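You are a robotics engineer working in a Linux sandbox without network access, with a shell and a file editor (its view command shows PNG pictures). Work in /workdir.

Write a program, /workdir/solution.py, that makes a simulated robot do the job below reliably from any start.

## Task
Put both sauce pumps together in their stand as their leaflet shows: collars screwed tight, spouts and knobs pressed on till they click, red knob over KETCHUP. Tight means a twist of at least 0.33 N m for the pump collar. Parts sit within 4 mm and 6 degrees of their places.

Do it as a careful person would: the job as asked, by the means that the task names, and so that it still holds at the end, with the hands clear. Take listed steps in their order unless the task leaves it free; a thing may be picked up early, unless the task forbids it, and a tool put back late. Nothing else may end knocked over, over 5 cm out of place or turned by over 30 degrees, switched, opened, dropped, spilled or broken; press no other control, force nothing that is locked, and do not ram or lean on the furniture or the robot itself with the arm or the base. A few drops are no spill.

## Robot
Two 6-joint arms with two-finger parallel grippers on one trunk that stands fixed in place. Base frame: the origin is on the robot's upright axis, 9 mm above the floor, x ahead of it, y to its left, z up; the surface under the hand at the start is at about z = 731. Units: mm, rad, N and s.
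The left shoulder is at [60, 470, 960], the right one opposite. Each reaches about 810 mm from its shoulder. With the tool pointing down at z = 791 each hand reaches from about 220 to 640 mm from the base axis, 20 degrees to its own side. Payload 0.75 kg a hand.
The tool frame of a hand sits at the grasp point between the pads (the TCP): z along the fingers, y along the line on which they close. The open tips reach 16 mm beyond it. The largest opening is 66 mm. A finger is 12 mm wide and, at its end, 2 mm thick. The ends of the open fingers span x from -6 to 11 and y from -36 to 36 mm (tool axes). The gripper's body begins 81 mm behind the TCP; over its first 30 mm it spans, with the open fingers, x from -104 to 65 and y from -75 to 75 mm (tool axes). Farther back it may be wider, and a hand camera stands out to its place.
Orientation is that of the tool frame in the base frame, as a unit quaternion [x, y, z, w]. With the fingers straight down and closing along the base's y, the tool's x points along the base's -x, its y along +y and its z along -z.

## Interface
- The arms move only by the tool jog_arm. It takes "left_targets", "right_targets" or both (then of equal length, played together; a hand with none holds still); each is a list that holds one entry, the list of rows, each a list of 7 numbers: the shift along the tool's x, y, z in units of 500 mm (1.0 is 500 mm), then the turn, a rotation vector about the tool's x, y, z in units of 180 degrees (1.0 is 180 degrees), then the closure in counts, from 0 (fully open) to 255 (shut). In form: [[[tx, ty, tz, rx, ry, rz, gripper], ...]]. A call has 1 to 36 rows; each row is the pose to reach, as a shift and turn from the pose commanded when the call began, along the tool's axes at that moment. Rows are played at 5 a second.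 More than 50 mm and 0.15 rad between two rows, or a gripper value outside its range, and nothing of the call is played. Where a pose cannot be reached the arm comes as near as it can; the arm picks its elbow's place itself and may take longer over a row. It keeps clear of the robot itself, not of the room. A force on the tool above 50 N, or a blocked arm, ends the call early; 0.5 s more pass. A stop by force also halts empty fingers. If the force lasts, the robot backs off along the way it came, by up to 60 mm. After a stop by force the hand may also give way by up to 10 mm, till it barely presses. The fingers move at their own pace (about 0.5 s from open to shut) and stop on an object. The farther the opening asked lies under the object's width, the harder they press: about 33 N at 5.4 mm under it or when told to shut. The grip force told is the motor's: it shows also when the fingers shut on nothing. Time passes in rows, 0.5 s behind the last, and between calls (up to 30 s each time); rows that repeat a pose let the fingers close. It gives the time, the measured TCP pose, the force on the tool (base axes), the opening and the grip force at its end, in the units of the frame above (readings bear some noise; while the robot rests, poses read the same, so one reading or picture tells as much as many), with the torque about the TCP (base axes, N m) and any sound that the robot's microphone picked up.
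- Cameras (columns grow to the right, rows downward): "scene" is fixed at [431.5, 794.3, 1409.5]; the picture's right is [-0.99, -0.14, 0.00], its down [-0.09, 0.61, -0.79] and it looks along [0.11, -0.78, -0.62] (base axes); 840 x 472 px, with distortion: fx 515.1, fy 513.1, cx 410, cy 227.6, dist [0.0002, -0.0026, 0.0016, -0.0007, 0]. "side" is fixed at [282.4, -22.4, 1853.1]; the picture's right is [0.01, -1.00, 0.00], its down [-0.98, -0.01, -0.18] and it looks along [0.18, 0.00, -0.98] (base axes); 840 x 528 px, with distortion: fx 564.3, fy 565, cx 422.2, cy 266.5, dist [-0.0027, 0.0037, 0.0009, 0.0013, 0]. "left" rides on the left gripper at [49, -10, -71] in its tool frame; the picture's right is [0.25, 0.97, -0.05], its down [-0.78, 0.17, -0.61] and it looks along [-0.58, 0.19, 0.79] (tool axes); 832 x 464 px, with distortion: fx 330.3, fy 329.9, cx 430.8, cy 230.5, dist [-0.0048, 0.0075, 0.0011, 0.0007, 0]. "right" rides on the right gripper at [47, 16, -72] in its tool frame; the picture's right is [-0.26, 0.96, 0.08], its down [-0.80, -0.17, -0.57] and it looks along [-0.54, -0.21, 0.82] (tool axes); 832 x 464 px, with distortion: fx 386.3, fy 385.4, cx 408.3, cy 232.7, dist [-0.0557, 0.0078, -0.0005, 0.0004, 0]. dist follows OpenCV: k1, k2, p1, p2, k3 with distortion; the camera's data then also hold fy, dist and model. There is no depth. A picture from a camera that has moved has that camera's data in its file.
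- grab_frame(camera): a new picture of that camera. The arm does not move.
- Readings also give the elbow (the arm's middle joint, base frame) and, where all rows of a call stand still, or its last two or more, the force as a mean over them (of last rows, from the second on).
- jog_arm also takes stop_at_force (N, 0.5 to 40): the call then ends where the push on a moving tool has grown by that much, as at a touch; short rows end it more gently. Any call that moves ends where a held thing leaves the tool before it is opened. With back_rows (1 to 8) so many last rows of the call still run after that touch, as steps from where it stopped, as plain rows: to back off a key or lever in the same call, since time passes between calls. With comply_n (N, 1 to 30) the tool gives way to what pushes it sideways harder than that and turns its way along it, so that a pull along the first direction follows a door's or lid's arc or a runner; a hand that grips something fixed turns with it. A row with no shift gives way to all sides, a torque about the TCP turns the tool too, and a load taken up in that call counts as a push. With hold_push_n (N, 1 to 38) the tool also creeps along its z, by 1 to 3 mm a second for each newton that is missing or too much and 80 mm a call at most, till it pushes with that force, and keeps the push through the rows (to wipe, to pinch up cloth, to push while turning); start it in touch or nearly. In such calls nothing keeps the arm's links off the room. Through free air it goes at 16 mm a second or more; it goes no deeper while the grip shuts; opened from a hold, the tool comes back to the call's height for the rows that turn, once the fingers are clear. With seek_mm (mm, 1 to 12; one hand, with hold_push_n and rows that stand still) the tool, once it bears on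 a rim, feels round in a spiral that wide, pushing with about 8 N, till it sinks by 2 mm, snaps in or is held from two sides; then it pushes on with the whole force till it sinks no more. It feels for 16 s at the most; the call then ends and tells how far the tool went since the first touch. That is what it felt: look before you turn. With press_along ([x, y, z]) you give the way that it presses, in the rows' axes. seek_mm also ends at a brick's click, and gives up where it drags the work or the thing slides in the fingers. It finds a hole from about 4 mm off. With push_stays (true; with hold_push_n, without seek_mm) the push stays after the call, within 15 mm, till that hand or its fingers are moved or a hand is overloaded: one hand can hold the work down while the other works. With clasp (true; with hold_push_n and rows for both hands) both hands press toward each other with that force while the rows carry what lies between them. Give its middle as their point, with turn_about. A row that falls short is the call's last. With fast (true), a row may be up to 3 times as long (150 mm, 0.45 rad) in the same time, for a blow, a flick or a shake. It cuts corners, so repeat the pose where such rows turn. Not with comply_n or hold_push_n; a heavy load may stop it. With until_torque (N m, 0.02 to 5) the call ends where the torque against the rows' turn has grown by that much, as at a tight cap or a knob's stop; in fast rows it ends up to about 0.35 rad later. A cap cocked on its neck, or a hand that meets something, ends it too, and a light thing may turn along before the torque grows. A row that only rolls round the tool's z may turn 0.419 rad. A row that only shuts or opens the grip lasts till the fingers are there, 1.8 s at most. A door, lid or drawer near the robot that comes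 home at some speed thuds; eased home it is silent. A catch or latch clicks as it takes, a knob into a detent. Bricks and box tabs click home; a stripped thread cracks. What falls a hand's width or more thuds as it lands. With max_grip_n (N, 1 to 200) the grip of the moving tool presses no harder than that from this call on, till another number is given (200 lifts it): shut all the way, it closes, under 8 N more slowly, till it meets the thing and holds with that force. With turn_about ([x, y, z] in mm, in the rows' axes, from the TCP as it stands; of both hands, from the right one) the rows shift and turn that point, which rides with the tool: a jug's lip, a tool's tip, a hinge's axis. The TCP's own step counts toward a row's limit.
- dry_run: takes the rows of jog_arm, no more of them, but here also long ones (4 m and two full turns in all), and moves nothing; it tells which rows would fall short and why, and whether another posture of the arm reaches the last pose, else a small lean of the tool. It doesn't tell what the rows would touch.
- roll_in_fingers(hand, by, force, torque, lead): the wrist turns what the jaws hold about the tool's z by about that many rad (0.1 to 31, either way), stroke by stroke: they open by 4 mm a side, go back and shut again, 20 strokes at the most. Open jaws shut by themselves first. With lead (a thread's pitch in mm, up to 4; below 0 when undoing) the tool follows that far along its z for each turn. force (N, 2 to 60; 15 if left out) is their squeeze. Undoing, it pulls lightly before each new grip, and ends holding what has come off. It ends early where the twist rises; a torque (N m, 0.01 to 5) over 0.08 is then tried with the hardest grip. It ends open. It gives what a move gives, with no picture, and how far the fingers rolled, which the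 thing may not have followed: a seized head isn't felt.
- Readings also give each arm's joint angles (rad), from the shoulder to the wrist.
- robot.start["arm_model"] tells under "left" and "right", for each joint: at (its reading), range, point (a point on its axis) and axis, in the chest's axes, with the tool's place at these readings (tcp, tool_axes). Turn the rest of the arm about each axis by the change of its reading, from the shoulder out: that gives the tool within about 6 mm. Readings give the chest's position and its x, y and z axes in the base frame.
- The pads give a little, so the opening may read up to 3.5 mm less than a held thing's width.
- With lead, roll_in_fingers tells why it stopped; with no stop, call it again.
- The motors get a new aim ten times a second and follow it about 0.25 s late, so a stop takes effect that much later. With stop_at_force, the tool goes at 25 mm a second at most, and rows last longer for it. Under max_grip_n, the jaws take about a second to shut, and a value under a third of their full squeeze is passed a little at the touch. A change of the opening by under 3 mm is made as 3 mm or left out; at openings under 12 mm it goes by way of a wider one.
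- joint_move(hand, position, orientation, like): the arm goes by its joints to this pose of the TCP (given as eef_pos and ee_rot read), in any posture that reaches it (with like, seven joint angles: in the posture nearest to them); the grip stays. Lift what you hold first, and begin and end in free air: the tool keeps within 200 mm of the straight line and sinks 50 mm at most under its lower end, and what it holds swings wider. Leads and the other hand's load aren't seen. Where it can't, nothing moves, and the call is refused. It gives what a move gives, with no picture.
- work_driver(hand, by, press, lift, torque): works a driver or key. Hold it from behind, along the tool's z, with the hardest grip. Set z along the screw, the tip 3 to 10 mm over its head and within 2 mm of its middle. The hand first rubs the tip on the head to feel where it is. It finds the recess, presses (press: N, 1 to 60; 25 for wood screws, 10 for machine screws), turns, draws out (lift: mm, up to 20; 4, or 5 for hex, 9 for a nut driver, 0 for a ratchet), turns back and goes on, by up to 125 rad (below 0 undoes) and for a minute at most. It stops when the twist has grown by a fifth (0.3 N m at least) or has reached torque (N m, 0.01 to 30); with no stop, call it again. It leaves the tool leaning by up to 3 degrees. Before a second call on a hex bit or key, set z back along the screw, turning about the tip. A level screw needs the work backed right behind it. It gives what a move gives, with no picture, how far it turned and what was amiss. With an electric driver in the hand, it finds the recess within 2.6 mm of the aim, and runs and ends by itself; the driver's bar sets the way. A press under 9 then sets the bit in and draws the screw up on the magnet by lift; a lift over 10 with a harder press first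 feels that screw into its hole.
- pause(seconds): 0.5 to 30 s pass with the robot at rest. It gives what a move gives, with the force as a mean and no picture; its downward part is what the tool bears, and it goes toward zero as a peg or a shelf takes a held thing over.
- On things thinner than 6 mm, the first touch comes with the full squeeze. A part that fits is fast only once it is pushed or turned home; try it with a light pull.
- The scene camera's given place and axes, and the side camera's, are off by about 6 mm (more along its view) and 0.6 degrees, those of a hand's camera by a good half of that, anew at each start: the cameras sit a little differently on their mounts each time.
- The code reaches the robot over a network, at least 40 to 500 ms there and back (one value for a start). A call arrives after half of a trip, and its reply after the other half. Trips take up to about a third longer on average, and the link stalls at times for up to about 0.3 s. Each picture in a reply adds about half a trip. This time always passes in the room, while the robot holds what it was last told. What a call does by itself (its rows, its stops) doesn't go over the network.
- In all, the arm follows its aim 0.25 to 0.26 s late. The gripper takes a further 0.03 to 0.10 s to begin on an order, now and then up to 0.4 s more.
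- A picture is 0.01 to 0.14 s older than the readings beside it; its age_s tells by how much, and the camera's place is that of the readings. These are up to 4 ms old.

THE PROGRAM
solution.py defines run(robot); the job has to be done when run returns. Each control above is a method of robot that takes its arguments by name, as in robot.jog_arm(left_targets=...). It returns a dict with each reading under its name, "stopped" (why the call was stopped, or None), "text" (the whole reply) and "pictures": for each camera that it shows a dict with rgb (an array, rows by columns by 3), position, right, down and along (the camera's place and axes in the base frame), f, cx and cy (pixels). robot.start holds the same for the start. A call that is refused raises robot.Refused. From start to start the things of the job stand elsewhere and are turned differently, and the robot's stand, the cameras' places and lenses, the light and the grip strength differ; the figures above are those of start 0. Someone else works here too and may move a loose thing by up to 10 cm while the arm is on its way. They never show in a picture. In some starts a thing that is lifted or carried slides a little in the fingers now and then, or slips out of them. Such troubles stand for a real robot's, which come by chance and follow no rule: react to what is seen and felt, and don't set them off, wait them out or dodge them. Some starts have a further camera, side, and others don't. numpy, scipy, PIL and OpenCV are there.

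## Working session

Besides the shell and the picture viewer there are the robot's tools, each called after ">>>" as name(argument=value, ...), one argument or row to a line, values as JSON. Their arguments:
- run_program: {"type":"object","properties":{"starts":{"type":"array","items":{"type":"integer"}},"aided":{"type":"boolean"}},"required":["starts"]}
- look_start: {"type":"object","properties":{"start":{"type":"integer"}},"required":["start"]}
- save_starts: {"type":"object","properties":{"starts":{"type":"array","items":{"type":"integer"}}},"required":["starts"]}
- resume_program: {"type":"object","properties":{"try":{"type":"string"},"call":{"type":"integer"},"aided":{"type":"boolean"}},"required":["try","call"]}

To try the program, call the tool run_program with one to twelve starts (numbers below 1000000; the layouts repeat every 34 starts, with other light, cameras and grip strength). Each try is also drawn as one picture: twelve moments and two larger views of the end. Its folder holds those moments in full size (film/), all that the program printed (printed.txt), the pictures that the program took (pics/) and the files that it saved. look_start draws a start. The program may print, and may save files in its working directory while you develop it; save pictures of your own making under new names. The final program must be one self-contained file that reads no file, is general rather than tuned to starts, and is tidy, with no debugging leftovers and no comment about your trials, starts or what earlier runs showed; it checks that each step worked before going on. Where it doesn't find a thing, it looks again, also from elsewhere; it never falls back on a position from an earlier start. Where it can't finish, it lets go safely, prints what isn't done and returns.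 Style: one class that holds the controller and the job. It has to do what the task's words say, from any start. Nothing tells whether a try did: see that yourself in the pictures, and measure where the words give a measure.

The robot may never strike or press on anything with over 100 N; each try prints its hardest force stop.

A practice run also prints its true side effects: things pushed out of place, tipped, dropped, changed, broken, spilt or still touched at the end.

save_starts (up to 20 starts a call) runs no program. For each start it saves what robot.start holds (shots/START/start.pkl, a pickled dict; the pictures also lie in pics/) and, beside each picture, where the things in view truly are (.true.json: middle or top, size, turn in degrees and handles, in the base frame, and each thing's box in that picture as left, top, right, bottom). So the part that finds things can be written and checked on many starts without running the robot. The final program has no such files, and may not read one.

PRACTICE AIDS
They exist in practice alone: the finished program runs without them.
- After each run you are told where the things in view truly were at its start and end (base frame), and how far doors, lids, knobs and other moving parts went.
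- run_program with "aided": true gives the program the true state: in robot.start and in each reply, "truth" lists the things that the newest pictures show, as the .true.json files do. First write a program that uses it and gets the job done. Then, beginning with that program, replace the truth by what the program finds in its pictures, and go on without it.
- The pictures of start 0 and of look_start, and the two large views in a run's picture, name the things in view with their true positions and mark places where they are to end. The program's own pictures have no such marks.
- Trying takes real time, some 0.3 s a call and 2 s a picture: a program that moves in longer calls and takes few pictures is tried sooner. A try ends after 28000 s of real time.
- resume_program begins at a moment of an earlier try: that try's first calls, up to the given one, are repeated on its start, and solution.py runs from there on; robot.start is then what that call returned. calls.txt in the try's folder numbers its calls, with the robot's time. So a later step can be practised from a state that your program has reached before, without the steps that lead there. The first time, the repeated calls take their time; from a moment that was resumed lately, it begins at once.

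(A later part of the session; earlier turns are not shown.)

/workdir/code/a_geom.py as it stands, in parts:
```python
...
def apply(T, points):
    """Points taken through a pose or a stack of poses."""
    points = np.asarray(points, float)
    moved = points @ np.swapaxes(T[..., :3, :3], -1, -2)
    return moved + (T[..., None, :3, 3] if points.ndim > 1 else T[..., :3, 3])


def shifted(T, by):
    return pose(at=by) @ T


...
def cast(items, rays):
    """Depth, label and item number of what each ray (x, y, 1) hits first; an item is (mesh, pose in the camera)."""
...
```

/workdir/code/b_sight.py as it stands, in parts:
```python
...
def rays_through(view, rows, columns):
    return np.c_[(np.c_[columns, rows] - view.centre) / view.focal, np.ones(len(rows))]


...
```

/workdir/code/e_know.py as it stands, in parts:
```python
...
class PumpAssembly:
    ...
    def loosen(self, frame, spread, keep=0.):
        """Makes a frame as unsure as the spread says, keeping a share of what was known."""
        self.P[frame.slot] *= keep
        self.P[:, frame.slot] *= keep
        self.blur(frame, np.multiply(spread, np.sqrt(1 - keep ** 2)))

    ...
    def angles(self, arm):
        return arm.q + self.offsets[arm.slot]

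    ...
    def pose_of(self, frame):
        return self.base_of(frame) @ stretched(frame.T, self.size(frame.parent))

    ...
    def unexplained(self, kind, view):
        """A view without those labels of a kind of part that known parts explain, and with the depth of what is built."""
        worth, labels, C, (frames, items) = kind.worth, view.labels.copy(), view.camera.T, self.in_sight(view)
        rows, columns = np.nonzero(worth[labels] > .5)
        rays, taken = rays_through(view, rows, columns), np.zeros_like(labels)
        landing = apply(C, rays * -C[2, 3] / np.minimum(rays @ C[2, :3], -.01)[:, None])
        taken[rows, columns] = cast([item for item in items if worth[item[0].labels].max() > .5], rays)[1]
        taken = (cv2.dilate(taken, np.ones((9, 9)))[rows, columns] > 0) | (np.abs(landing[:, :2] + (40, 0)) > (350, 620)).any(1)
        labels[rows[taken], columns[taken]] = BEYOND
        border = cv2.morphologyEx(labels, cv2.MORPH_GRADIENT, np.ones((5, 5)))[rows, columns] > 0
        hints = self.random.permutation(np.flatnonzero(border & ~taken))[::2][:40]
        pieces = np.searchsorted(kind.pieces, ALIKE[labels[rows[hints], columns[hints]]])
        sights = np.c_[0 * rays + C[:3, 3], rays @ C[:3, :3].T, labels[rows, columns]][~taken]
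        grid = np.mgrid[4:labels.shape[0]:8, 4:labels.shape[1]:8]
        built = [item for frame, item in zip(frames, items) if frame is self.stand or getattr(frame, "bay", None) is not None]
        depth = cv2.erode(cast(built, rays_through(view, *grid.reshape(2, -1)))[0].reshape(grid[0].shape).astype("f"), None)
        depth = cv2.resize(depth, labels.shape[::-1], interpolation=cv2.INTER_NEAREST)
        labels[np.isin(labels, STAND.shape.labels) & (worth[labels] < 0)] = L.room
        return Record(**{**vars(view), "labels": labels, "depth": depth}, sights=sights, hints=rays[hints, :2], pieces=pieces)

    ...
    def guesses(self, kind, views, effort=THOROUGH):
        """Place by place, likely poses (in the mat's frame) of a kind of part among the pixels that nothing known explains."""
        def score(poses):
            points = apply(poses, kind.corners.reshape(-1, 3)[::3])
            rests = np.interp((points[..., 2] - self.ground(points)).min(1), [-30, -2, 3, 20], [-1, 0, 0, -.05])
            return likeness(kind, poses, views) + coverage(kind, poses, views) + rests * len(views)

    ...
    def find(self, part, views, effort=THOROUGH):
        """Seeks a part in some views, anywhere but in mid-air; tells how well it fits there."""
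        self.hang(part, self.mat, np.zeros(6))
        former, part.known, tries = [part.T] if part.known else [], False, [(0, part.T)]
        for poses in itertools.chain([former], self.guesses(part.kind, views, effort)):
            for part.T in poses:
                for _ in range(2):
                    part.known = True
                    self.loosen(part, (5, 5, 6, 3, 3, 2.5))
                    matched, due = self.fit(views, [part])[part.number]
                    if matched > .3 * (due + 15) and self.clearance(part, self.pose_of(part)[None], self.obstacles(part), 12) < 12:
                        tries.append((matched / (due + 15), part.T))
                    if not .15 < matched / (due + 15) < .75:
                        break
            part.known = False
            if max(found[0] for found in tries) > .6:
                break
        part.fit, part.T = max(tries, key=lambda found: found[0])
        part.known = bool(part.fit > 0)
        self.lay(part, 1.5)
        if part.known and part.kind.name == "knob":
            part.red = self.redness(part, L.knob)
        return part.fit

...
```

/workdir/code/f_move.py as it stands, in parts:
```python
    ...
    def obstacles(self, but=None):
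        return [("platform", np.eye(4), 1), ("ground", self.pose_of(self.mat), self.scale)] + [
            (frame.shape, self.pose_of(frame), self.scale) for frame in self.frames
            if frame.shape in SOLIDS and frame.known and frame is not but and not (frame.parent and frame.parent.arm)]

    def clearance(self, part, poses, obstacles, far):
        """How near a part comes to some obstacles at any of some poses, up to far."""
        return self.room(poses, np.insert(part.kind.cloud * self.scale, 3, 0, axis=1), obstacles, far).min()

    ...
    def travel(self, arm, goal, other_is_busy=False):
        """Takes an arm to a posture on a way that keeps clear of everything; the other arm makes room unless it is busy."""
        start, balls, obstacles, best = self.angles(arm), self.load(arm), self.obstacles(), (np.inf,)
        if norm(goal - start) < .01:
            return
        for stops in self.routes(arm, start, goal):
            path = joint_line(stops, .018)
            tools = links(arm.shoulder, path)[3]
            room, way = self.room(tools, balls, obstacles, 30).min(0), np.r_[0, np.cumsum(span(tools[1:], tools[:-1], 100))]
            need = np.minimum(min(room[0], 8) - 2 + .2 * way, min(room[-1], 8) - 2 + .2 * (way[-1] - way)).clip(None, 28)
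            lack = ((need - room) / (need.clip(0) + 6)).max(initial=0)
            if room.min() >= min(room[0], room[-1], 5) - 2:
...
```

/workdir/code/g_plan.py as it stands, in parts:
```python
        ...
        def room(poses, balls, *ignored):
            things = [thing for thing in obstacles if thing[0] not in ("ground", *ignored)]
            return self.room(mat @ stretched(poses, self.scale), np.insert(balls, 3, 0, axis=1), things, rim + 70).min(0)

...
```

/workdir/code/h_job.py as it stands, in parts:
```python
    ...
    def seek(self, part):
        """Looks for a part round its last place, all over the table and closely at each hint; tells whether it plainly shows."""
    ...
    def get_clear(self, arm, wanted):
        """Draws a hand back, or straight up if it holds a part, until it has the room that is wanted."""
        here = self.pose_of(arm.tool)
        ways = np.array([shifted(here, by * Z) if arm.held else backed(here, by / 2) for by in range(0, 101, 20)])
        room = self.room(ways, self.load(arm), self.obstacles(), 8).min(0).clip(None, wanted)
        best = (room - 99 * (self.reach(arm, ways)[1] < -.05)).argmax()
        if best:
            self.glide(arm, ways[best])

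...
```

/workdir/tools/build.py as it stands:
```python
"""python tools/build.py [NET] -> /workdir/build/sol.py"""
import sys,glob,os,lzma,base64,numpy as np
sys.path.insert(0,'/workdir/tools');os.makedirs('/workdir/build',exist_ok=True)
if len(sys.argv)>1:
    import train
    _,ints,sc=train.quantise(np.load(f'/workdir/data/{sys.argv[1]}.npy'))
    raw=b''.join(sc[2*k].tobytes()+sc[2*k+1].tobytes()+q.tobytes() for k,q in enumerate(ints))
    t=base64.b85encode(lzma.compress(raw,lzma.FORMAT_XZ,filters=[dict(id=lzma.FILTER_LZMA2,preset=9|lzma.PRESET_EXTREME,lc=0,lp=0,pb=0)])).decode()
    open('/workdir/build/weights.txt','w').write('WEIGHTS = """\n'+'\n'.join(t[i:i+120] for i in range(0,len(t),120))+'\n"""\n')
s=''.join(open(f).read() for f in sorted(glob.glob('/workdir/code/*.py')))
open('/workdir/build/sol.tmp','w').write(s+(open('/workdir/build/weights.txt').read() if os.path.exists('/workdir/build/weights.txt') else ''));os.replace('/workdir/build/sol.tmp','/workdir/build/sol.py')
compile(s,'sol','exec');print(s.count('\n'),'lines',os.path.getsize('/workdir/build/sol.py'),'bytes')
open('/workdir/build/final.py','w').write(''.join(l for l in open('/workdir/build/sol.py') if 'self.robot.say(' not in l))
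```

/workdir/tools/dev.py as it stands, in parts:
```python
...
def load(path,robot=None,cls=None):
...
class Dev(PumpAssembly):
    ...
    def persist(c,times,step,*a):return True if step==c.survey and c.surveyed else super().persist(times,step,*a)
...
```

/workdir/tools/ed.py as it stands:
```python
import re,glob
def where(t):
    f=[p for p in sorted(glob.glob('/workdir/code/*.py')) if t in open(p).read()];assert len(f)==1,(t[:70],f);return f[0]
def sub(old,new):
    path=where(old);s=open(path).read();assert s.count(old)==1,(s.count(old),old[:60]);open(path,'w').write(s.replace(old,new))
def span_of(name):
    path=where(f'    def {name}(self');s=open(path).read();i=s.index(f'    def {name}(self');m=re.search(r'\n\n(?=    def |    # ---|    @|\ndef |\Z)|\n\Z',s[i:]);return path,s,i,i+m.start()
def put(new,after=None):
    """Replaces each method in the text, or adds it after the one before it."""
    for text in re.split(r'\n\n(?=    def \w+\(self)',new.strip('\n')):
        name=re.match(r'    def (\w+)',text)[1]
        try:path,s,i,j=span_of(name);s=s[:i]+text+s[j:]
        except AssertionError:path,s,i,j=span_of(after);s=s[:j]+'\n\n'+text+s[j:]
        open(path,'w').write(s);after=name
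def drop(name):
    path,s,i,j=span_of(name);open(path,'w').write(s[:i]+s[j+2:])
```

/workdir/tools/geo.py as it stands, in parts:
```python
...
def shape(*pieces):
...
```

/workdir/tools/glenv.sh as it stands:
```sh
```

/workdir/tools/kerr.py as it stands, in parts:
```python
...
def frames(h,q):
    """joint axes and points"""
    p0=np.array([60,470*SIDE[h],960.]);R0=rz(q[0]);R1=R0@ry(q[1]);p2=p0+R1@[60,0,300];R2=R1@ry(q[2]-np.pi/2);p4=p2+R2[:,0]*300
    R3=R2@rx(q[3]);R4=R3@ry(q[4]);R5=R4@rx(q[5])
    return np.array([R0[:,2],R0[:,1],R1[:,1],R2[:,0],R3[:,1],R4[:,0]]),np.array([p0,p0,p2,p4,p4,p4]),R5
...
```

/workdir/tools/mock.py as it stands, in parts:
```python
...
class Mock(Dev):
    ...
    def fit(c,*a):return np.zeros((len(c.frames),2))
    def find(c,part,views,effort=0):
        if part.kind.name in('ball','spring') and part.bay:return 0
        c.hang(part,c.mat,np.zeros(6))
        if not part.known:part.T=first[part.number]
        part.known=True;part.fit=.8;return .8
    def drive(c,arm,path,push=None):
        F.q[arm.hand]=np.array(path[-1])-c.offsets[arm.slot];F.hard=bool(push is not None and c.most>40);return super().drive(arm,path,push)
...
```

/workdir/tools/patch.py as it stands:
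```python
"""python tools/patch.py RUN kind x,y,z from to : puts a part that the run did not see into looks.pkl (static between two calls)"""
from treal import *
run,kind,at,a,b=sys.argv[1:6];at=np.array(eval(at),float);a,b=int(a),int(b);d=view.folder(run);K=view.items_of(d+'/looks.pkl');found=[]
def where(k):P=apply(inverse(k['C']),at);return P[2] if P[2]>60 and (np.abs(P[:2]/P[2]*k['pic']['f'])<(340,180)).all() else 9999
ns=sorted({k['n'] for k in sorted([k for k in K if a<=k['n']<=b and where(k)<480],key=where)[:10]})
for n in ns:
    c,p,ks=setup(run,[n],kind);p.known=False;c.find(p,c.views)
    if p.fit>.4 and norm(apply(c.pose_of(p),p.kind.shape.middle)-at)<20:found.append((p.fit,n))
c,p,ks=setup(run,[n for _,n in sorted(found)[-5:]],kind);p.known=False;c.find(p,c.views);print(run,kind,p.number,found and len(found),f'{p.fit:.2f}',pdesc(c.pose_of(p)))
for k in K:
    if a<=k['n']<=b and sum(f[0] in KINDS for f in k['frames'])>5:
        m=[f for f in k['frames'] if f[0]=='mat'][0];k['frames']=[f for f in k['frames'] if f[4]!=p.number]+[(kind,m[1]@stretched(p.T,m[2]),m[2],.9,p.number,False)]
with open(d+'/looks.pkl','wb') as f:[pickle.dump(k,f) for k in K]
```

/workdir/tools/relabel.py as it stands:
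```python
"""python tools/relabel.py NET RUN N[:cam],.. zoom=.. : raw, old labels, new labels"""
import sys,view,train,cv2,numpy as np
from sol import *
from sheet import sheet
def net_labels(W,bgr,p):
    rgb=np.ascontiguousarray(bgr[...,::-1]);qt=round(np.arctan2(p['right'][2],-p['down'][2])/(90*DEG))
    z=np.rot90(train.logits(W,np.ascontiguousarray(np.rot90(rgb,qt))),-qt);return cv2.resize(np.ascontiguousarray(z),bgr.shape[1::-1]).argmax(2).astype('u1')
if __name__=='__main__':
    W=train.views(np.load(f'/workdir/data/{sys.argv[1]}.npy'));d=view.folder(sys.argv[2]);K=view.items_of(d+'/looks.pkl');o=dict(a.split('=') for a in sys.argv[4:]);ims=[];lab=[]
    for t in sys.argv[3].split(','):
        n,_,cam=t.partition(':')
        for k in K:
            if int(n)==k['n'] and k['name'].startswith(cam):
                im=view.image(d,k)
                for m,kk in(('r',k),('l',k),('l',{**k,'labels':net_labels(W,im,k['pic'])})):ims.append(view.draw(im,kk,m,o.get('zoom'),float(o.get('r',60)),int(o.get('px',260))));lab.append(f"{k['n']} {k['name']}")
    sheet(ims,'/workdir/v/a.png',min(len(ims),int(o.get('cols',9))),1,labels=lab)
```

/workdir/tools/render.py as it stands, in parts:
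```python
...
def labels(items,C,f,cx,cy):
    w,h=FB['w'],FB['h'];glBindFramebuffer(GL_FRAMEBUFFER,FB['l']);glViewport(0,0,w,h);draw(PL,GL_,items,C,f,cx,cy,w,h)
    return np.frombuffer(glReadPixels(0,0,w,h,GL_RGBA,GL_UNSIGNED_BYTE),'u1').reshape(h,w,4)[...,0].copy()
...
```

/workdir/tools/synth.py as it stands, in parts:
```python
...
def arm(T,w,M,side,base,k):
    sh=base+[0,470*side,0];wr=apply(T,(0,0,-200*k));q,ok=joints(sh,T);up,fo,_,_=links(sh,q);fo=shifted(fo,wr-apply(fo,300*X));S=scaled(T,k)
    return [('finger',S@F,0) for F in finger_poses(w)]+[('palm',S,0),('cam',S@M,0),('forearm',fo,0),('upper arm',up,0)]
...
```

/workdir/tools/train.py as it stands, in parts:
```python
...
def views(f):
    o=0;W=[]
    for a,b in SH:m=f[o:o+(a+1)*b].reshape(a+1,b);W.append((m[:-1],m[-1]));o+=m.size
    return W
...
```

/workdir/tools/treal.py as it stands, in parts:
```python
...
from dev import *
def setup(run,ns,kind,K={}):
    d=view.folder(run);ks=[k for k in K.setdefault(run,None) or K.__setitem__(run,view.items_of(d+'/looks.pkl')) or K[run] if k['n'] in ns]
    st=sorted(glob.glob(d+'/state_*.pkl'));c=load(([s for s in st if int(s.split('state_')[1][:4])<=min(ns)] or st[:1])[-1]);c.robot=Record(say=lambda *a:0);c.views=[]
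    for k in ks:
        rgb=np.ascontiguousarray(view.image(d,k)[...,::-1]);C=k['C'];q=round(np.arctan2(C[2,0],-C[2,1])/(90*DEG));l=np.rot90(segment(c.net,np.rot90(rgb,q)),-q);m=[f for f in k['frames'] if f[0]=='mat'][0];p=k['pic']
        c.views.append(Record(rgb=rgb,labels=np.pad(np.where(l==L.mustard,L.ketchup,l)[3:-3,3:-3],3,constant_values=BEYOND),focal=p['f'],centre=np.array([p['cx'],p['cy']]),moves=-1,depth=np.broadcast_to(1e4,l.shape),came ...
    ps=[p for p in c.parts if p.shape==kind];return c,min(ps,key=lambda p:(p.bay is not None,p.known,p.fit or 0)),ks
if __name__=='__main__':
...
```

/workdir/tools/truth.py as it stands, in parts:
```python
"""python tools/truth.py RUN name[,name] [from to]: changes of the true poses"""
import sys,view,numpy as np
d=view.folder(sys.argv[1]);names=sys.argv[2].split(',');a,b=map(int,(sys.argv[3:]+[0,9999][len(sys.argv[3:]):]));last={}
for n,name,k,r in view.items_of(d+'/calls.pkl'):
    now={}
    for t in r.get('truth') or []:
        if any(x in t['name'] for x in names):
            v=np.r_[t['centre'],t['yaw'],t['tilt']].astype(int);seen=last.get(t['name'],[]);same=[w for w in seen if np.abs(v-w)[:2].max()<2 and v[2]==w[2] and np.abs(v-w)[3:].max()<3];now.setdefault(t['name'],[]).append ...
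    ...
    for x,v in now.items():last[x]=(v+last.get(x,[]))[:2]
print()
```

```bash
cd /workdir && . tools/env.sh && cat > /tmp/t.py <<'E'
from treal import *
for ns in ([153],[185],[187],[226],[228]):
    c,p,ks=setup('024_148',ns,'ball');p=c.frames[42];p.known=False
    print(ns,(c.views[0].labels==L.ball).sum(),len(c.unexplained(p.kind,c.views[0]).sights))
    for poses in c.guesses(p.kind,c.views):
        for T in poses[:3]:
            p.T=T;p.known=True;c.loosen(p,(5,5,6,3,3,2.5));m=c.fit(c.views,[p])[p.number];print('  ',apply(T,8*Z),apply(p.T,8*Z),m,c.clearance(p, c.pose_of(p)[None], c.obstacles(p), 12));p.known=False
        break
E
python /tmp/t.py
```

```text
[153] 333 333
   [  59.3 -107.    51.9] [  59.8 -107.9   50.6] [14. 32.] -6.977919
[185] 240 240
   [ 81.1 -69.2   7.1] [ 81.  -69.6   7.1] [35. 36.] 0.76763207
   [ 81.5 -59.5   2.7] [ 81.5 -60.2   2.8] [22. 24.] -3.3434808
[187] 527 260
   [ 82.3 -75.8   5.8] [ 82.1 -75.1   6.1] [29. 35.] -0.1221528
   [ 80.  -61.1  15. ] [ 80.  -60.7  15. ] [33. 37.] 8.399394
   [ 77.1 -48.6  22.3] [ 78.3 -48.8  22.3] [36. 37.] 10.575301
[226] 355 355
   [  68.3 -112.4   23.3] [  68.6 -112.6   23.4] [43. 44.] 1.1670861
   [  63.9 -121.3   34.4] [  65.  -121.5   33.5] [43. 47.] 2.8961825
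[228] 51 27
   [ -38.8 -338.8    5.1] [ -38.2 -339.1    5.4] [ 6. 12.] -7.564857
   [ -40.7 -322.4   14.3] [ -39.9 -322.9   15. ] [ 8. 19.] 5.4536986
   [ -41.1 -313.5   20.4] [ -41.  -313.3   20.2] [ 9. 17.] 6.372535
```

```bash
cd /workdir && . tools/env.sh && python - <<'E'
from ed import *
sub('''        depth = cv2.erode(cast(built, rays_through(view, *grid.reshape(2, -1)))[0].reshape(grid[0].shape).astype("f"), None)
        depth = cv2.resize(depth, labels.shape[::-1], interpolation=cv2.INTER_NEAREST)
''','''        coarse = cast(built, rays_through(view, *grid.reshape(2, -1)))[0].reshape(grid[0].shape).astype("f")
        depth = np.where(worth[labels] > .5, *(
            cv2.resize(grown(coarse, None), labels.shape[::-1], interpolation=cv2.INTER_NEAREST)
            for grown in (cv2.dilate, cv2.erode)))
''')
sub('''[-30, -2, 3, 20], [-1, 0, 0, -.05])''','''[-30, -2, 3, 20],
                              [-1, 0, 0, -.4 if kind.name == "ball" else -.05])''')
sub('''                    if matched > .3 * (due + 15) and self.clearance(part, self.pose_of(part)[None], self.obstacles(part), 12) < 12:
''','''                    lower = shifted(self.pose_of(part), np.outer([-4, -8, -12], Z))
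                    if matched > .3 * (due + 15) and self.clearance(part, lower, self.obstacles(part), 1) < 0:
''')
sub('''            if not part.known:
                self.seek(part)
        ball = next(''','''            if not part.known:
                self.persist(3, self.seek, part)
        ball = next(''')
sub('''        start, balls, obstacles, best = self.angles(arm), self.load(arm), self.obstacles(), (np.inf,)
''','''        if arm.opening > arm.last_opening:
            wanted, arm.opening = arm.opening, arm.last_opening
            self.get_clear(arm, 10 + (wanted - arm.opening) / 2)
            arm.opening = wanted
        start, balls, obstacles, best = self.angles(arm), self.load(arm), self.obstacles(), (np.inf,)
''')
sub('''self.room(ways, self.load(arm), self.obstacles(), 8).min(0).clip(None, wanted)''','''self.room(ways, self.load(arm), self.obstacles(), 40).min(0).clip(None, wanted)''')
E
python tools/build.py; python /tmp/t.py; python tools/twild.py
```

```text
2126 lines 671189 bytes
[153] 333 333
   [ 82.7 -41.6   7.4] [ 82.7 -41.8   6.9] [32. 32.] 0.5327228
   [ 79.5 -49.6  11.9] [ 80.4 -48.8  11.5] [31. 31.] 5.004497
   [ 86.8 -28.2  -0.6] [ 86.9 -28.7  -0.9] [16. 16.] -7.298972
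[185] 240 240
   [ 80.8 -69.    6.9] [ 81.  -69.5   6.9] [36. 36.] 0.4661493
[187] 527 260
   [ 80.6 -67.9  10.7] [ 81.  -67.2  11. ] [32. 36.] 4.6012807
   [ 81.9 -76.9   5.2] [ 82.1 -76.1   5.5] [27. 32.] -0.94694567
   [ 78.9 -55.9  17.6] [ 79.4 -55.9  18.1] [33. 36.] 11.568596
[226] 355 355
   [  73.  -101.1   10.3] [  72.9 -101.7   11. ] [36. 42.] 4.466107
   [  69.6 -109.2   19.8] [  69.8 -109.7   20. ] [43. 44.] 2.2812638
[228] 51 27
   [ -39.5 -332.9    8.6] [ -39.2 -332.8    8.6] [ 8. 17.] -4.104677
   [ -37.9 -341.5    4. ] [ -37.9 -341.4    4. ] [6. 8.] -9.138653
{'pan': '18/18 false 0 0.7s', 'grate': '14/18 false 4 0.8s', 'jar': '18/18 false 0 0.9s', 'lid': '13/18 false 5 1.1s', 'barrel': '7/7 false 0 0.7s', 'collar': '6/7 false 0 1.0s', 'knob': '7/7 false 0 0.6s', 'plunger': '7/7 false 0 0.5s', 'spring': '7/7 false 0 0.5s', 'spout': '7/7 false 0 0.6s', 'ball': '3/3 false 0 0.3s'}
```

```bash
cd /workdir && . tools/env.sh && python tools/twild.py grate lid collar v=1; python tools/patch.py 024_148 ball 621,-22,757 0 168;  python tools/patch.py 024_148 ball 617,-122,757 256 9999
```

```text
9 grate [4312, 5912] err 6 fit 0.74 true fit 0.78 [-128.   366.5   48.7] tilt 131.8 yaw 163.8 | [-131.   370.5   51.7] tilt 131.6 yaw -14.8
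15 lid [4280, 4826] err 5 fit 0.76 true fit 0.75 [-58.9 353.6  63. ] tilt 132.4 yaw 123.6 | [-61.5 352.3  66.6] tilt 132.1 yaw 121.6
19 lid [10195, 20836] err 126 fit 0.83 true fit 0.83 [-21.4  49.6 152.7] tilt 126.6 yaw 170.0 | [-20.9  49.6 152. ] tilt 127.4 yaw -10.2
33 grate [7409, 10827] err 4 fit 0.82 true fit 0.83 [-116.4 -328.9   36.8] tilt 121.2 yaw -145.1 | [-114.1 -329.4   33.1] tilt 119.7 yaw -146.4
41 grate [4866, 9748] err 4 fit 0.63 true fit 0.84 [-248.4   98.4   20.8] tilt 90.0 yaw 39.0 | [-250.3   98.1   23.2] tilt 95.9 yaw -140.6
51 lid [8637, 9153] err 125 fit 0.86 true fit 0.85 [-273.   361.2   28.1] tilt 149.2 yaw -137.3 | [-273.2  361.5   28.9] tilt 149.6 yaw 41.3
55 lid [8601, 14357] err 126 fit 0.88 true fit 0.86 [-225.3  251.9   12.5] tilt 180.0 yaw -53.5 | [-225.4  252.3   14.6] tilt 180.0 yaw -56.3
61 grate [6867, 12043] err 4 fit 0.81 true fit 0.83 [-204.3  243.3   23.6] tilt 166.1 yaw -41.4 | [-204.4  242.6   27.5] tilt 160.6 yaw -50.4
67 lid [16640, 17128] err 125 fit 0.82 true fit 0.80 [-240.3  -18.2   18.1] tilt 155.8 yaw 54.8 | [-240.1  -17.5   18.7] tilt 156.6 yaw -125.6
79 collar [3870, 6630] err 198 fit 0.39 true fit 0.76 [ -3.9  45.8 191.5] tilt 180.0 yaw -132.0 | [ 78.8 -51.8  44.5] tilt 145.8 yaw 144.8
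{'grate': '14/18 false 4 0.8s', 'lid': '13/18 false 5 1.1s', 'collar': '6/7 false 0 1.0s'}Traceback (most recent call last):
  File "/workdir/tools/patch.py", line 9, in <module>
    c,p,ks=setup(run,[n for _,n in sorted(found)[-5:]],kind);p.known=False;c.find(p,c.views);print(run,kind,p.number,found and len(found),f'{p.fit:.2f}',pdesc(c.pose_of(p)))
           ~~~~~^^^^^^^^^^^^^^^^^^^^^^^^^^^^^^^^^^^^^^^^^^^^
  File "/workdir/tools/treal.py", line 6, in setup
    st=sorted(glob.glob(d+'/state_*.pkl'));c=load(([s for s in st if int(s.split('state_')[1][:4])<=min(ns)] or st[:1])[-1]);c.robot=Record(say=lambda *a:0);c.views=[]
                                                                                                    ~~~^^^^
ValueError: min() iterable argument is empty
Traceback (most recent call last):
  File "/workdir/tools/patch.py", line 9, in <module>
    c,p,ks=setup(run,[n for _,n in sorted(found)[-5:]],kind);p.known=False;c.find(p,c.views);print(run,kind,p.number,found and len(found),f'{p.fit:.2f}',pdesc(c.pose_of(p)))
           ~~~~~^^^^^^^^^^^^^^^^^^^^^^^^^^^^^^^^^^^^^^^^^^^^
  File "/workdir/tools/treal.py", line 6, in setup
    st=sorted(glob.glob(d+'/state_*.pkl'));c=load(([s for s in st if int(s.split('state_')[1][:4])<=min(ns)] or st[:1])[-1]);c.robot=Record(say=lambda *a:0);c.views=[]
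                                                                                                    ~~~^^^^
ValueError: min() iterable argument is empty
```

```bash
cd /workdir && . tools/env.sh && sed -i 's/def setup(run,ns,kind,K={}):/def setup(run,ns,kind,K={},at=None):/; s/key=lambda p:(p.bay is not None,p.known,p.fit or 0))/key=lambda p:(p.bay is not None,at is not None and norm(c.pose_of(p)[:3,3]-at)>70,p.known,p.fit or 0))/' tools/treal.py && sed -i 's/,kind);p.known=False/,kind,at=at);p.known=False/g' tools/patch.py && python tools/patch.py 024_148 ball 621,-22,757 0 168;  python tools/patch.py 024_148 ball 623,-48,757 170 205; python tools/patch.py 024_148 ball 617,-122,757 256 9999 2>&1 | tail -1; R="024_137 024_139 024_145 024_148 025_151 025_153 025_159 025_166 026_149 026_153 026_159 026_166"; python tools/clean.py $R | cut -c1-200; (python tools/label.py n6 runs/024_* runs/025_start15[19] > /tmp/l1.log 2>&1 & python tools/label.py n6 runs/025_start153 runs/025_start166 runs/026_* > /tmp/l2.log 2>&1; wait); cat /tmp/l1.log /tmp/l2.log
```

```text
024_148 ball 42 1 0.67 [620.1 -27.8 753.2] tilt 0.0 yaw 4.3
024_148 ball 42 3 0.76 [623.1 -49.1 749.7] tilt 0.0 yaw 4.3
024_148 ball 42 7 0.95 [ 616.7 -121.8  750.6] tilt 0.0 yaw 4.3
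024_137 321 of 354 doubts {'spout': 4, 'collar': 1, 'lid': 4, 'jar': 1}
024_139 343 of 449 doubts {'spout': 11}
024_145 364 of 395 doubts {'spout': 6, 'barrel': 2, 'ball': 3}
024_148 226 of 249 doubts {'lid': 1, 'ball': 4}
025_151 290 of 331 doubts {'spout': 3, 'plunger': 26, 'lid': 13, 'barrel': 2}
025_153 218 of 259 doubts {'barrel': 2}
025_159 63 of 83 doubts {'pan': 16}
025_166 45 of 57 doubts {'pan': 3}
026_149 350 of 385 doubts {'spout': 13, 'plunger': 10, 'barrel': 6, 'ball': 4, 'pan': 3}
026_153 345 of 391 doubts {'barrel': 4}
026_159 49 of 71 doubts {}
026_166 169 of 183 doubts {'spout': 2}
024_start137 321 of 321; 024_start139 343 of 343; 024_start145 364 of 364; 024_start148 226 of 226; 025_start151 290 of 290; 025_start159 63 of 63; 025_start153 218 of 218; 025_start166 45 of 45; 026_start149 350 of 350; 026_start153 345 of 345; 026_start159 49 of 49; 026_start166 169 of 169; 
```

```bash
cd /workdir && . tools/env.sh && head -c 1200 tools/cutouts.py; timeout 500 python tools/cutouts.py | cut -c1-600; train2 n7 34000 .002 .55 data/n6.npy; ts_ 026_149 22 75 150 | head -70
```

```text
"""python tools/cutouts.py : collects whole, well-fitted real parts -> data/cut.pkl"""
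import glob,os,pickle,view,gl,cv2,numpy as np
from sol import *
out={}
for d in sorted(glob.glob('/workdir/runs/*')+glob.glob('/workdir/boot/*')):
    name=os.path.basename(d)
    if not os.path.exists(f'/workdir/data/real/{name}.idx') or not glob.glob(d+'/[cl][lo][eo]*.pkl'):continue
    for k in view.items_of(d+('/clean.pkl' if os.path.exists(d+'/clean.pkl') else '/looks.pkl')):
        path=f"/workdir/data/real/{name}-{k['n']}-{k['name']}.npy";p=k['pic'];a=None
        if not os.path.exists(path) or np.random.random()>k.get('weight',1):continue
        for f in k['frames']:
            if f[0] not in KINDS or (f[3] or 0)<.55:continue
            P=apply(inverse(k['C'])@scaled(f[1],f[2]),MESHES[f[0]].V)
            if P[:,2].min()<30:continue
            uv=P[:,:2]/P[:,2:]*p['f']+[p['cx'],p['cy']]
            if a is None:qt=round(np.arctan2(p['right'][2],-p['down'][2])/(90*DEG));a=np.rot90(np.load(path),-qt);m=a[...,3]==L.mat;mat=np.percentile(a[m][::7,:3],65,axis=0) if m.sum()>3000 else None
            (x0,y0),(x1,y1)=uv.min(0).astype(int)-5,uv.max(0).astype(int)+6
            if mat is None{'knob': 300, 'ball': 300, 'collar': 300, 'spring': 300, 'spout': 300, 'lid': 135, 'plunger': 300, 'barrel': 160, 'grate': 203, 'jar': 39, 'pan': 39} 185 MB
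22 look R stand 0.56 sta1:0.36
22 find pan#23 0.71 [386.2 197. 759.5] tilt 8.0 yaw 169.9
22 find grate#24 0.81 [395.2 -296. 755. ] tilt 0.0 yaw -4.6
22 find jar#25 0.83 [614.7 140.2 755.1] tilt 0.0 yaw -57.4
22 find jar#26 0.79 [627. -237.9 755. ] tilt 0.0 yaw -96.2
22 find lid#27 0.85 [643.5 275.8 755.1] tilt 0.0 yaw -1.8
22 find lid#28 0.80 [595.6 -401.5 755. ] tilt 0.0 yaw -91.1
22 find barrel#29 0.83 [472.4 115.2 755.1] tilt 0.0 yaw -37.2
22 find barrel#30 0.76 [467.6 -185.4 755. ] tilt 0.0 yaw -7.6
22 find spout#31 0.59 [592.6 353. 752.6] tilt 84.1 yaw 72.9
22 find spout#32 0.48 [432. -385.8 767.2] tilt 97.5 yaw 28.8
22 find plunger#33 0.61 [545. 181.5 755.1] tilt 0.0 yaw 100.2
22 find plunger#34 0.62 [466.3 -405.8 754.9] tilt 0.0 yaw -50.7
22 find collar#35 0.75 [374. -16.5 753.3] tilt 20.9 yaw -1.7
22 find collar#36 0.76 [378.2 -134.6 755. ] tilt 0.0 yaw 127.1
22 find spring#37 0.79 [548.2 244.6 754.6] tilt 0.0 yaw -49.3
22 find spring#38 0.59 [432.7 -365.9 754.5] tilt 0.0 yaw -19.6
22 redness knob#39 33 -> 0.14 
22 find knob#39 0.81 [469.6 190.4 755.1] tilt 0.0 yaw 165.6
22 redness knob#40 33 -> 0.69 
22 find knob#40 0.85 [453.3 -276.6 755. ] tilt 0.0 yaw 158.0
22 find ball#41 0.90 [482.9 316.7 755.1] tilt 0.0 yaw -3.6
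22 find ball#42 0.75 [442.6 -234.4 755.1] tilt 0.0 yaw -3.6
22 redness stand#1 8 1 -> 0.55 
22 redness stand#1 8 -1 -> 0.12 
22 real 2.0
22 put_in pan 0
22 pose_in pan [1.8 7.8 -6.6 -91.8 246.1 -3.7] 0.7108626198083067
22 plan pan#23 arr(1, 4, 4) 4 -> {cost=7.45 arm=left grip=221 spot=None} 
22 pick L pan#23 221
24 look L stand 0.65 sta1:0.37 pan23:0.58 gra24:0.10 col36:0.57
25 glide L [369. 202.9 800.6] t20 a-127 err [-1.3 -0.2 -0.5] F [-3.9 2.9 1.6] w 12.2
26 look L stand 0.50 pan23:0.31 col36:0.43
26 refit pan#23 0.84 [392.6 237. 760.5] tilt 6.8 yaw 170.1
26 xx approach RuntimeError('the pan has moved')
26 xx pick RuntimeError('the pan has moved')
26 recover
26 pose_in pan [2.9 6.2 -6.3 -87.8 287.8 -1.9] 0.8366013071895425
26 seek grate#24
28 look scene side stand 0.68 pan23:0.14 spo31:0.52 spo32:0.26 plu33:0.36 plu34:0.45 spr38:0.46 bal42:0.28
28 find pan#23 0.60 [385.8 196.4 757.9] tilt 7.6 yaw 169.4
30 look R stand 0.81 sta1:0.58
30 find grate#24 0.79 [394.4 -295.9 754.2] tilt 0.0 yaw 175.1
32 look L stand 0.71 spo32:0.03 plu34:0.21 spr38:0.36
32 find grate#24 0.83 [394.6 -296.3 754.6] tilt 0.0 yaw 175.3 
32 seek spout#32
34 look scene side stand 0.71 pan23:0.32 spo31:0.52 plu33:0.40 plu34:0.46 spr38:0.56 bal42:0.41
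36 look R stand 0.77 sta1:0.42
36 find spout#32 0.58 [432.7 -385.4 767.9] tilt 98.2 yaw 20.7
38 look L stand 0.72 sta1:0.45 spo32:0.11 spr38:0.47
38 find spout#32 0.41 [433.3 -385.5 766.5] tilt 97.8 yaw 23.5
38 find spout#32 0.35 [431.4 -386. 768.4] tilt 99.0 yaw 30.8
40 look R stand 0.80
40 find spout#32 0.59 [434.4 -384.6 766.1] tilt 96.5 yaw 22.3
42 look L stand 0.69 sta1:0.37 spo32:0.09 plu34:0.43 spr38:0.49
42 find spout#32 0.44 [433.4 -384.5 766.8] tilt 97.7 yaw 24.4
42 plan pan#23 arr(1, 4, 4) 6 -> {cost=7.46 arm=left grip=221 spot=None} 
42 pick L pan#23 221
44 look L stand 0.60 pan23:0.54 gra24:0.12 jar25:0.38 col36:0.52
45 glide L [374.3 242.5 802.7] t19 a-122 err [1.2 0.2 0.7] F [1.1 -1.4 2.8] w 12.2
46 look L stand 0.60 pan23:0.68 gra24:0.08 col36:0.34
47 glide L [371.2 240.5 787.1] t18 a-118 err [-0. 0.7 0.2] F [0.6 -0.2 2.3] w 12.2
48 open_to L 0.00 -> 0.0
48 xx pick RuntimeError('the pan is not in the grip')
48 recover
49 open_to L 12.30 -> 11.8
50 glide L [374.8 247.3 827.1] t18 a-119 err [-1.3 -0.4 -0.1] F [-0.3 0.2 -4.1] w 11.8
50 seek pan#23
52 look scene side stand 0.70 spo31:0.53 spo32:0.21 plu33:0.41 plu34:0.39 spr38:0.41 bal42:0.17
54 look L stand 0.81
```

```bash
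cd /workdir && . tools/env.sh && python tools/truth.py 026_149 pan 0 70; python tools/relabel.py n6 026_149 24,26 cols=3 && python -c "
import cv2
a=cv2.imread('v/a.png');cv2.imwrite('v/a.png',cv2.resize(a,None,fx=1800/a.shape[1],fy=1800/a.shape[1],interpolation=cv2.INTER_AREA))"
```

```text
1  397 197 761 y79 t14 | 
```

View /workdir/v/a.png

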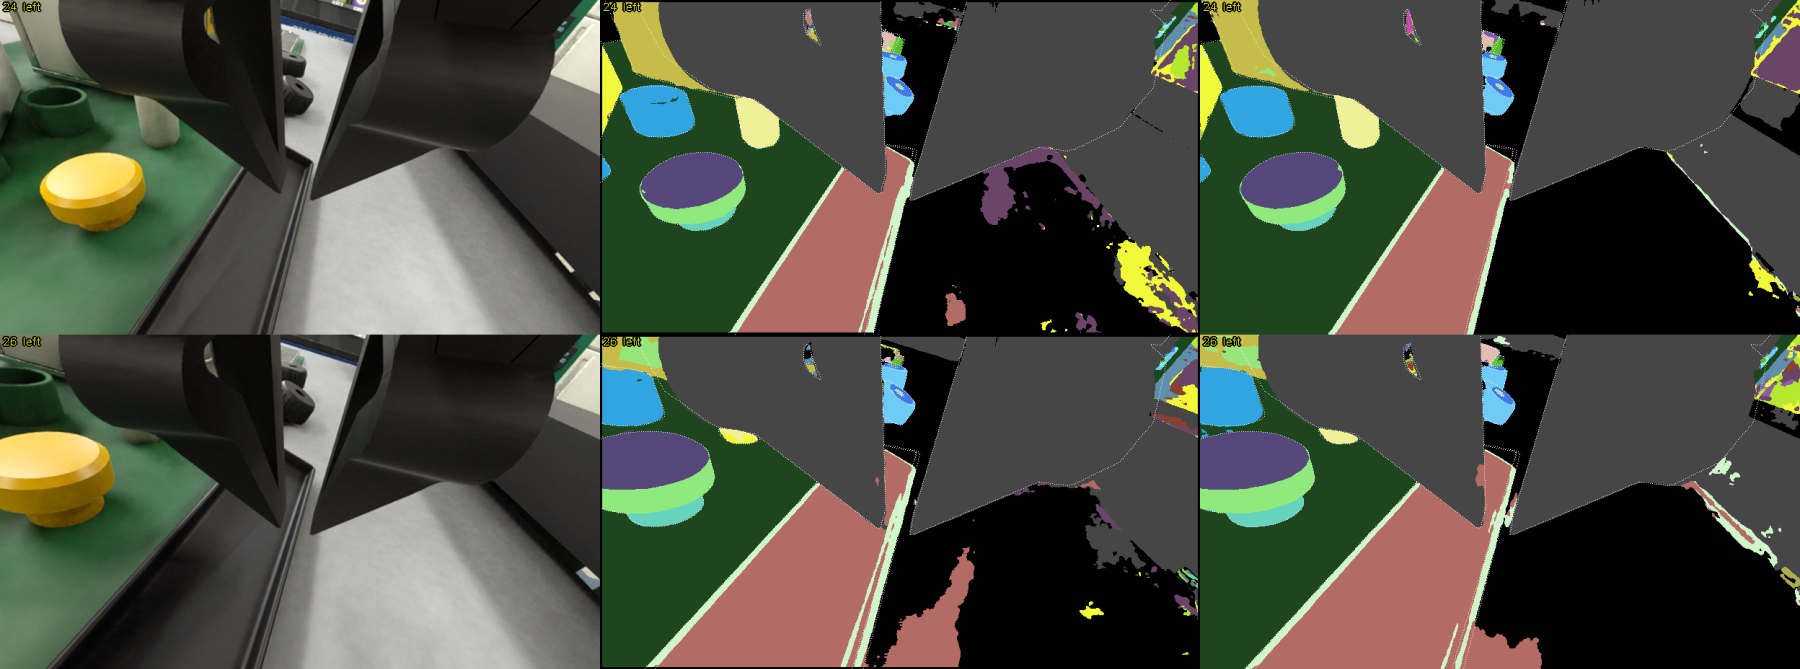

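```bash
cd /workdir && sed -n 1,118p code/a_geom.py | grep -A6 "^def " | grep -v '^--\|^$' | cut -c1-150; cat tools/mock.py | cut -c1-420
```

```text
def norm(v):
    return np.linalg.norm(v, axis=-1)
def unit(v):
    return np.asarray(v, float) / (norm(v)[..., None] + 1e-12)
def turn(vector):
    """Rotation matrices from rotation vectors."""
    vector = np.array(vector, float)
    return Rotation.from_rotvec(vector.reshape(-1, 3)).as_matrix().reshape(vector.shape + (3,))
def turn_vector(R):
    """Rotation vectors from rotation matrices or poses."""
    return Rotation.from_matrix(R[..., :3, :3].reshape(-1, 3, 3).copy()).as_rotvec().reshape(R.shape[:-2] + (3,))
def skew(v):
    return np.array([[0, -v[2], v[1]], [v[2], 0, -v[0]], [-v[1], v[0], 0]])
def about(axis, angle):
    """Rotation matrices about a unit axis."""
    K, angle = skew(axis), np.asarray(angle, float)[..., None, None]
    return np.eye(3) + np.sin(angle) * K + (1 - np.cos(angle)) * (K @ K)
def angle_between(a, b):
    return np.arccos(np.clip((unit(a) * unit(b)).sum(-1), -1, 1))
def aligning(a, b):
    """The shortest rotation that takes direction a to direction b."""
    return turn(unit(np.cross(a, b) + 1e-7 * Y) * angle_between(a, b))
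def pose(R=np.eye(3), at=(0, 0, 0)):
    T = np.zeros(np.broadcast_shapes(np.shape(R)[:-2], np.shape(at)[:-1]) + (4, 4))
    T[..., :3, :3], T[..., :3, 3], T[..., 3, 3] = R, at, 1
    return T
def inverse(T):
    R = np.swapaxes(T[..., :3, :3], -1, -2)
    return pose(R, -(R @ T[..., :3, 3:])[..., 0])
def apply(T, points):
    """Points taken through a pose or a stack of poses."""
    points = np.asarray(points, float)
    moved = points @ np.swapaxes(T[..., :3, :3], -1, -2)
    return moved + (T[..., None, :3, 3] if points.ndim > 1 else T[..., :3, 3])
def shifted(T, by):
    return pose(at=by) @ T
def swung(T, R, pivot):
    return pose(R, pivot - R @ pivot) @ T
def scaled(T, scale):
    return T * [scale, scale, scale, 1]
def stretched(T, scale):
    return pose(T[..., :3, :3], T[..., :3, 3] * scale)
def nudged(T, step):
    """The pose turned about its own origin by step[:3] and shifted by step[3:]."""
    return pose(turn(step[..., :3]) @ T[..., :3, :3], T[..., :3, 3] + step[..., 3:])
def gap(A, B):
    """The step that nudges A to B."""
    R = B[..., :3, :3] @ np.swapaxes(A[..., :3, :3], -1, -2)
    return np.concatenate([turn_vector(R), B[..., :3, 3] - A[..., :3, 3]], -1)
def span(A, B, lever=200):
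    """How far apart two poses are, with the turn counted at a lever."""
    step = gap(A, B)
    return np.maximum(lever * norm(step[..., :3]), norm(step[..., 3:]))
def heading(T):
    """The turn about z that comes nearest to a rotation."""
    return np.arctan2(T[..., 1, 0] - T[..., 0, 1], T[..., 0, 0] + T[..., 1, 1])
# --------------------------------------------------------------------------------------------------- shapes
"""python tools/mock.py RUN [P_TROUBLE]: runs the flow without physics or pictures, to catch errors; trace in /tmp/mock_startN"""
import dev,view,sys,random
from dev import *
d=view.folder(sys.argv[1]) if '_' in sys.argv[1] else '_start'+sys.argv[1];p=float((sys.argv[2:]+[0])[0]);w='/tmp/mock_start'+d.split('_start')[1];os.makedirs(w,exist_ok=True);os.chdir(w);OPT['keep']=[];OPT['patience']=9999;random.seed(1)
class Fake:
    Refused=type('Refused',(Exception,),{});start={};t=0
    def reply(s,k={},**more):
        r=dict(text='',stopped=None,time=s.t)
        for a in c.arms:
            q=s.q[a.hand];T=links(a.shoulder,q)[3];h=a.hand
            if h+'_targets' in k:
                v=np.array(k[h+'_targets'][0][-1]);A=a.aim@pose(turn(v[3:6]*np.pi),v[:3]*500)
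                if norm((A-T)[:3,3])>40:T=A;q=joints(a.shoulder,A,a.q)[0]
            r.update({h+'_eef_pos':T[:3,3],h+'_ee_rot':Rotation.from_matrix(T[:3,:3]).as_quat(),h+'_joint angles':np.insert(q*np.where([1,0,0,1,0,1],-SIDE[h],1),2,0),h+'_gripper_width':a.opening or (a.grasp if random.random()>p/4 else 0),h+'_contact_force':np.zeros(3),h+'_moment':np.array([0,0,.7*any(getattr(x,'turned',0)>17 and not x.home for x in c.parts)])})
        return {**r,**more}
    def jog_arm(s,**k):
        n=len(next(v for x,v in k.items() if 'targets' in x)[0]);assert 0<n<37;s.t+=n*.2+.7;return s.reply(k,stopped='blocked' if random.random()<p/4 else None,text='heard: snap'*s.hard)
    def joint_move(s,**k):return s.reply()
    def pause(s,**k):return s.reply()
F=Fake();F.hard=False
class Mock(Dev):
    def pictures(c,*n):F.t+=.7*len(n);return {x:0 for x in n}
    def take_in(c,pictures):
        for x in c.parts:x.fit=None if random.random()>p/3 else 0.
        for x in c.parts:
            if x.kind.name=='collar' and x.bay:x.turned=getattr(x,'turned',0)+1.3;x.T=pose(at=x.kind.seat+max(8-x.turned/2.2,0)*Z)
        return 1
    def onlookers(c,arm,*a):
        r=super().onlookers(arm,*a)
        if len(r)<2:print('alone:'+(arm.held.shape if arm.held else 'push'))
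        return r
    def free_ball(c):
        for b in c.loose('ball'):
            if b.T[0,3]>55 and abs(b.T[1,3])<128:b.T=pose(at=(85,np.copysign(140,b.T[1,3]),0))
        return True
    most=0
    def press(c,arm,home,most):
        c.most=most
        try:super().press(arm,home,most)
        finally:c.most=0
    def screw(c,p):
        if len(sys.argv)>2:return super().screw(p)
        w=c.widest_swing(p);p.home=True;p.T=pose(at=p.kind.seat)
        if w.first-w.last<50*DEG:print('swing',round((w.first-w.last)/DEG))
    def hop(c,arm,q):F.q[arm.hand]=q;return super().hop(arm,q)
    def fit(c,*a):return np.zeros((len(c.frames),2))
    def find(c,part,views,effort=0):
        if part.kind.name in('ball','spring') and part.bay:return 0
        c.hang(part,c.mat,np.zeros(6))
        if not part.known:part.T=first[part.number]
        part.known=True;part.fit=.8;return .8
    def drive(c,arm,path,push=None):
        F.q[arm.hand]=np.array(path[-1])-c.offsets[arm.slot];F.hard=bool(push is not None and c.most>40);return super().drive(arm,path,push)
def scene(n):
    k=view.items_of(f'/workdir/boot/shots_{n}/looks.pkl')[-1]
    c=PumpAssembly(Record(start=pickle.load(open(f'/workdir/shots/{n}/start.pkl','rb'))));st=[f for f in k['frames'] if f[0]=='stand'][0];c.mat.T=pose(about(Z,heading(st[1])),st[1][:3,3]);c.surveyed=True;c.offsets[0]=np.log(st[2]);c.ketchup=1;lost=[]
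    for kind in KINDS.values():
        fs=[f for f in k['frames'] if f[0]==kind.name]
        for i,_ in enumerate(kind.bays):
            part=c.add_part(kind,np.zeros(6));part.known=True;part.red=i;lost+=[kind.name]*(i>=len(fs))
            part.T=stretched(inverse(st[1])@fs[i][1],1/st[2]) if i<len(fs) else pose(at=(-230,len(c.parts)*60%500-250,-10))@kind.rests[0];c.lay(part,1)
    if lost:print('lost',*lost)
    save(c,'s.pkl');return 's.pkl'
R=Logged(F);c=load(sorted(glob.glob(d+'/state_*put_in.pkl'))[0] if '_' in sys.argv[1] else scene(sys.argv[1]),R,Mock);F.q={a.hand:a.q for a in c.arms};first={x.number:x.T for x in c.parts}
c.run();print('calls',R.n,'time',round(F.t))

import re
t=open('trace.txt').read()
print('plans',*[f'{a}:{float(b):.0f}' for a,b in re.findall(r'plan (\w+)#.*cost=(\S+)',t) if float(b)>16],'| picks',t.count(' pick left')+t.count(' pick right'),'hindr',*re.findall(r'hindrance (\w+)',t))
```

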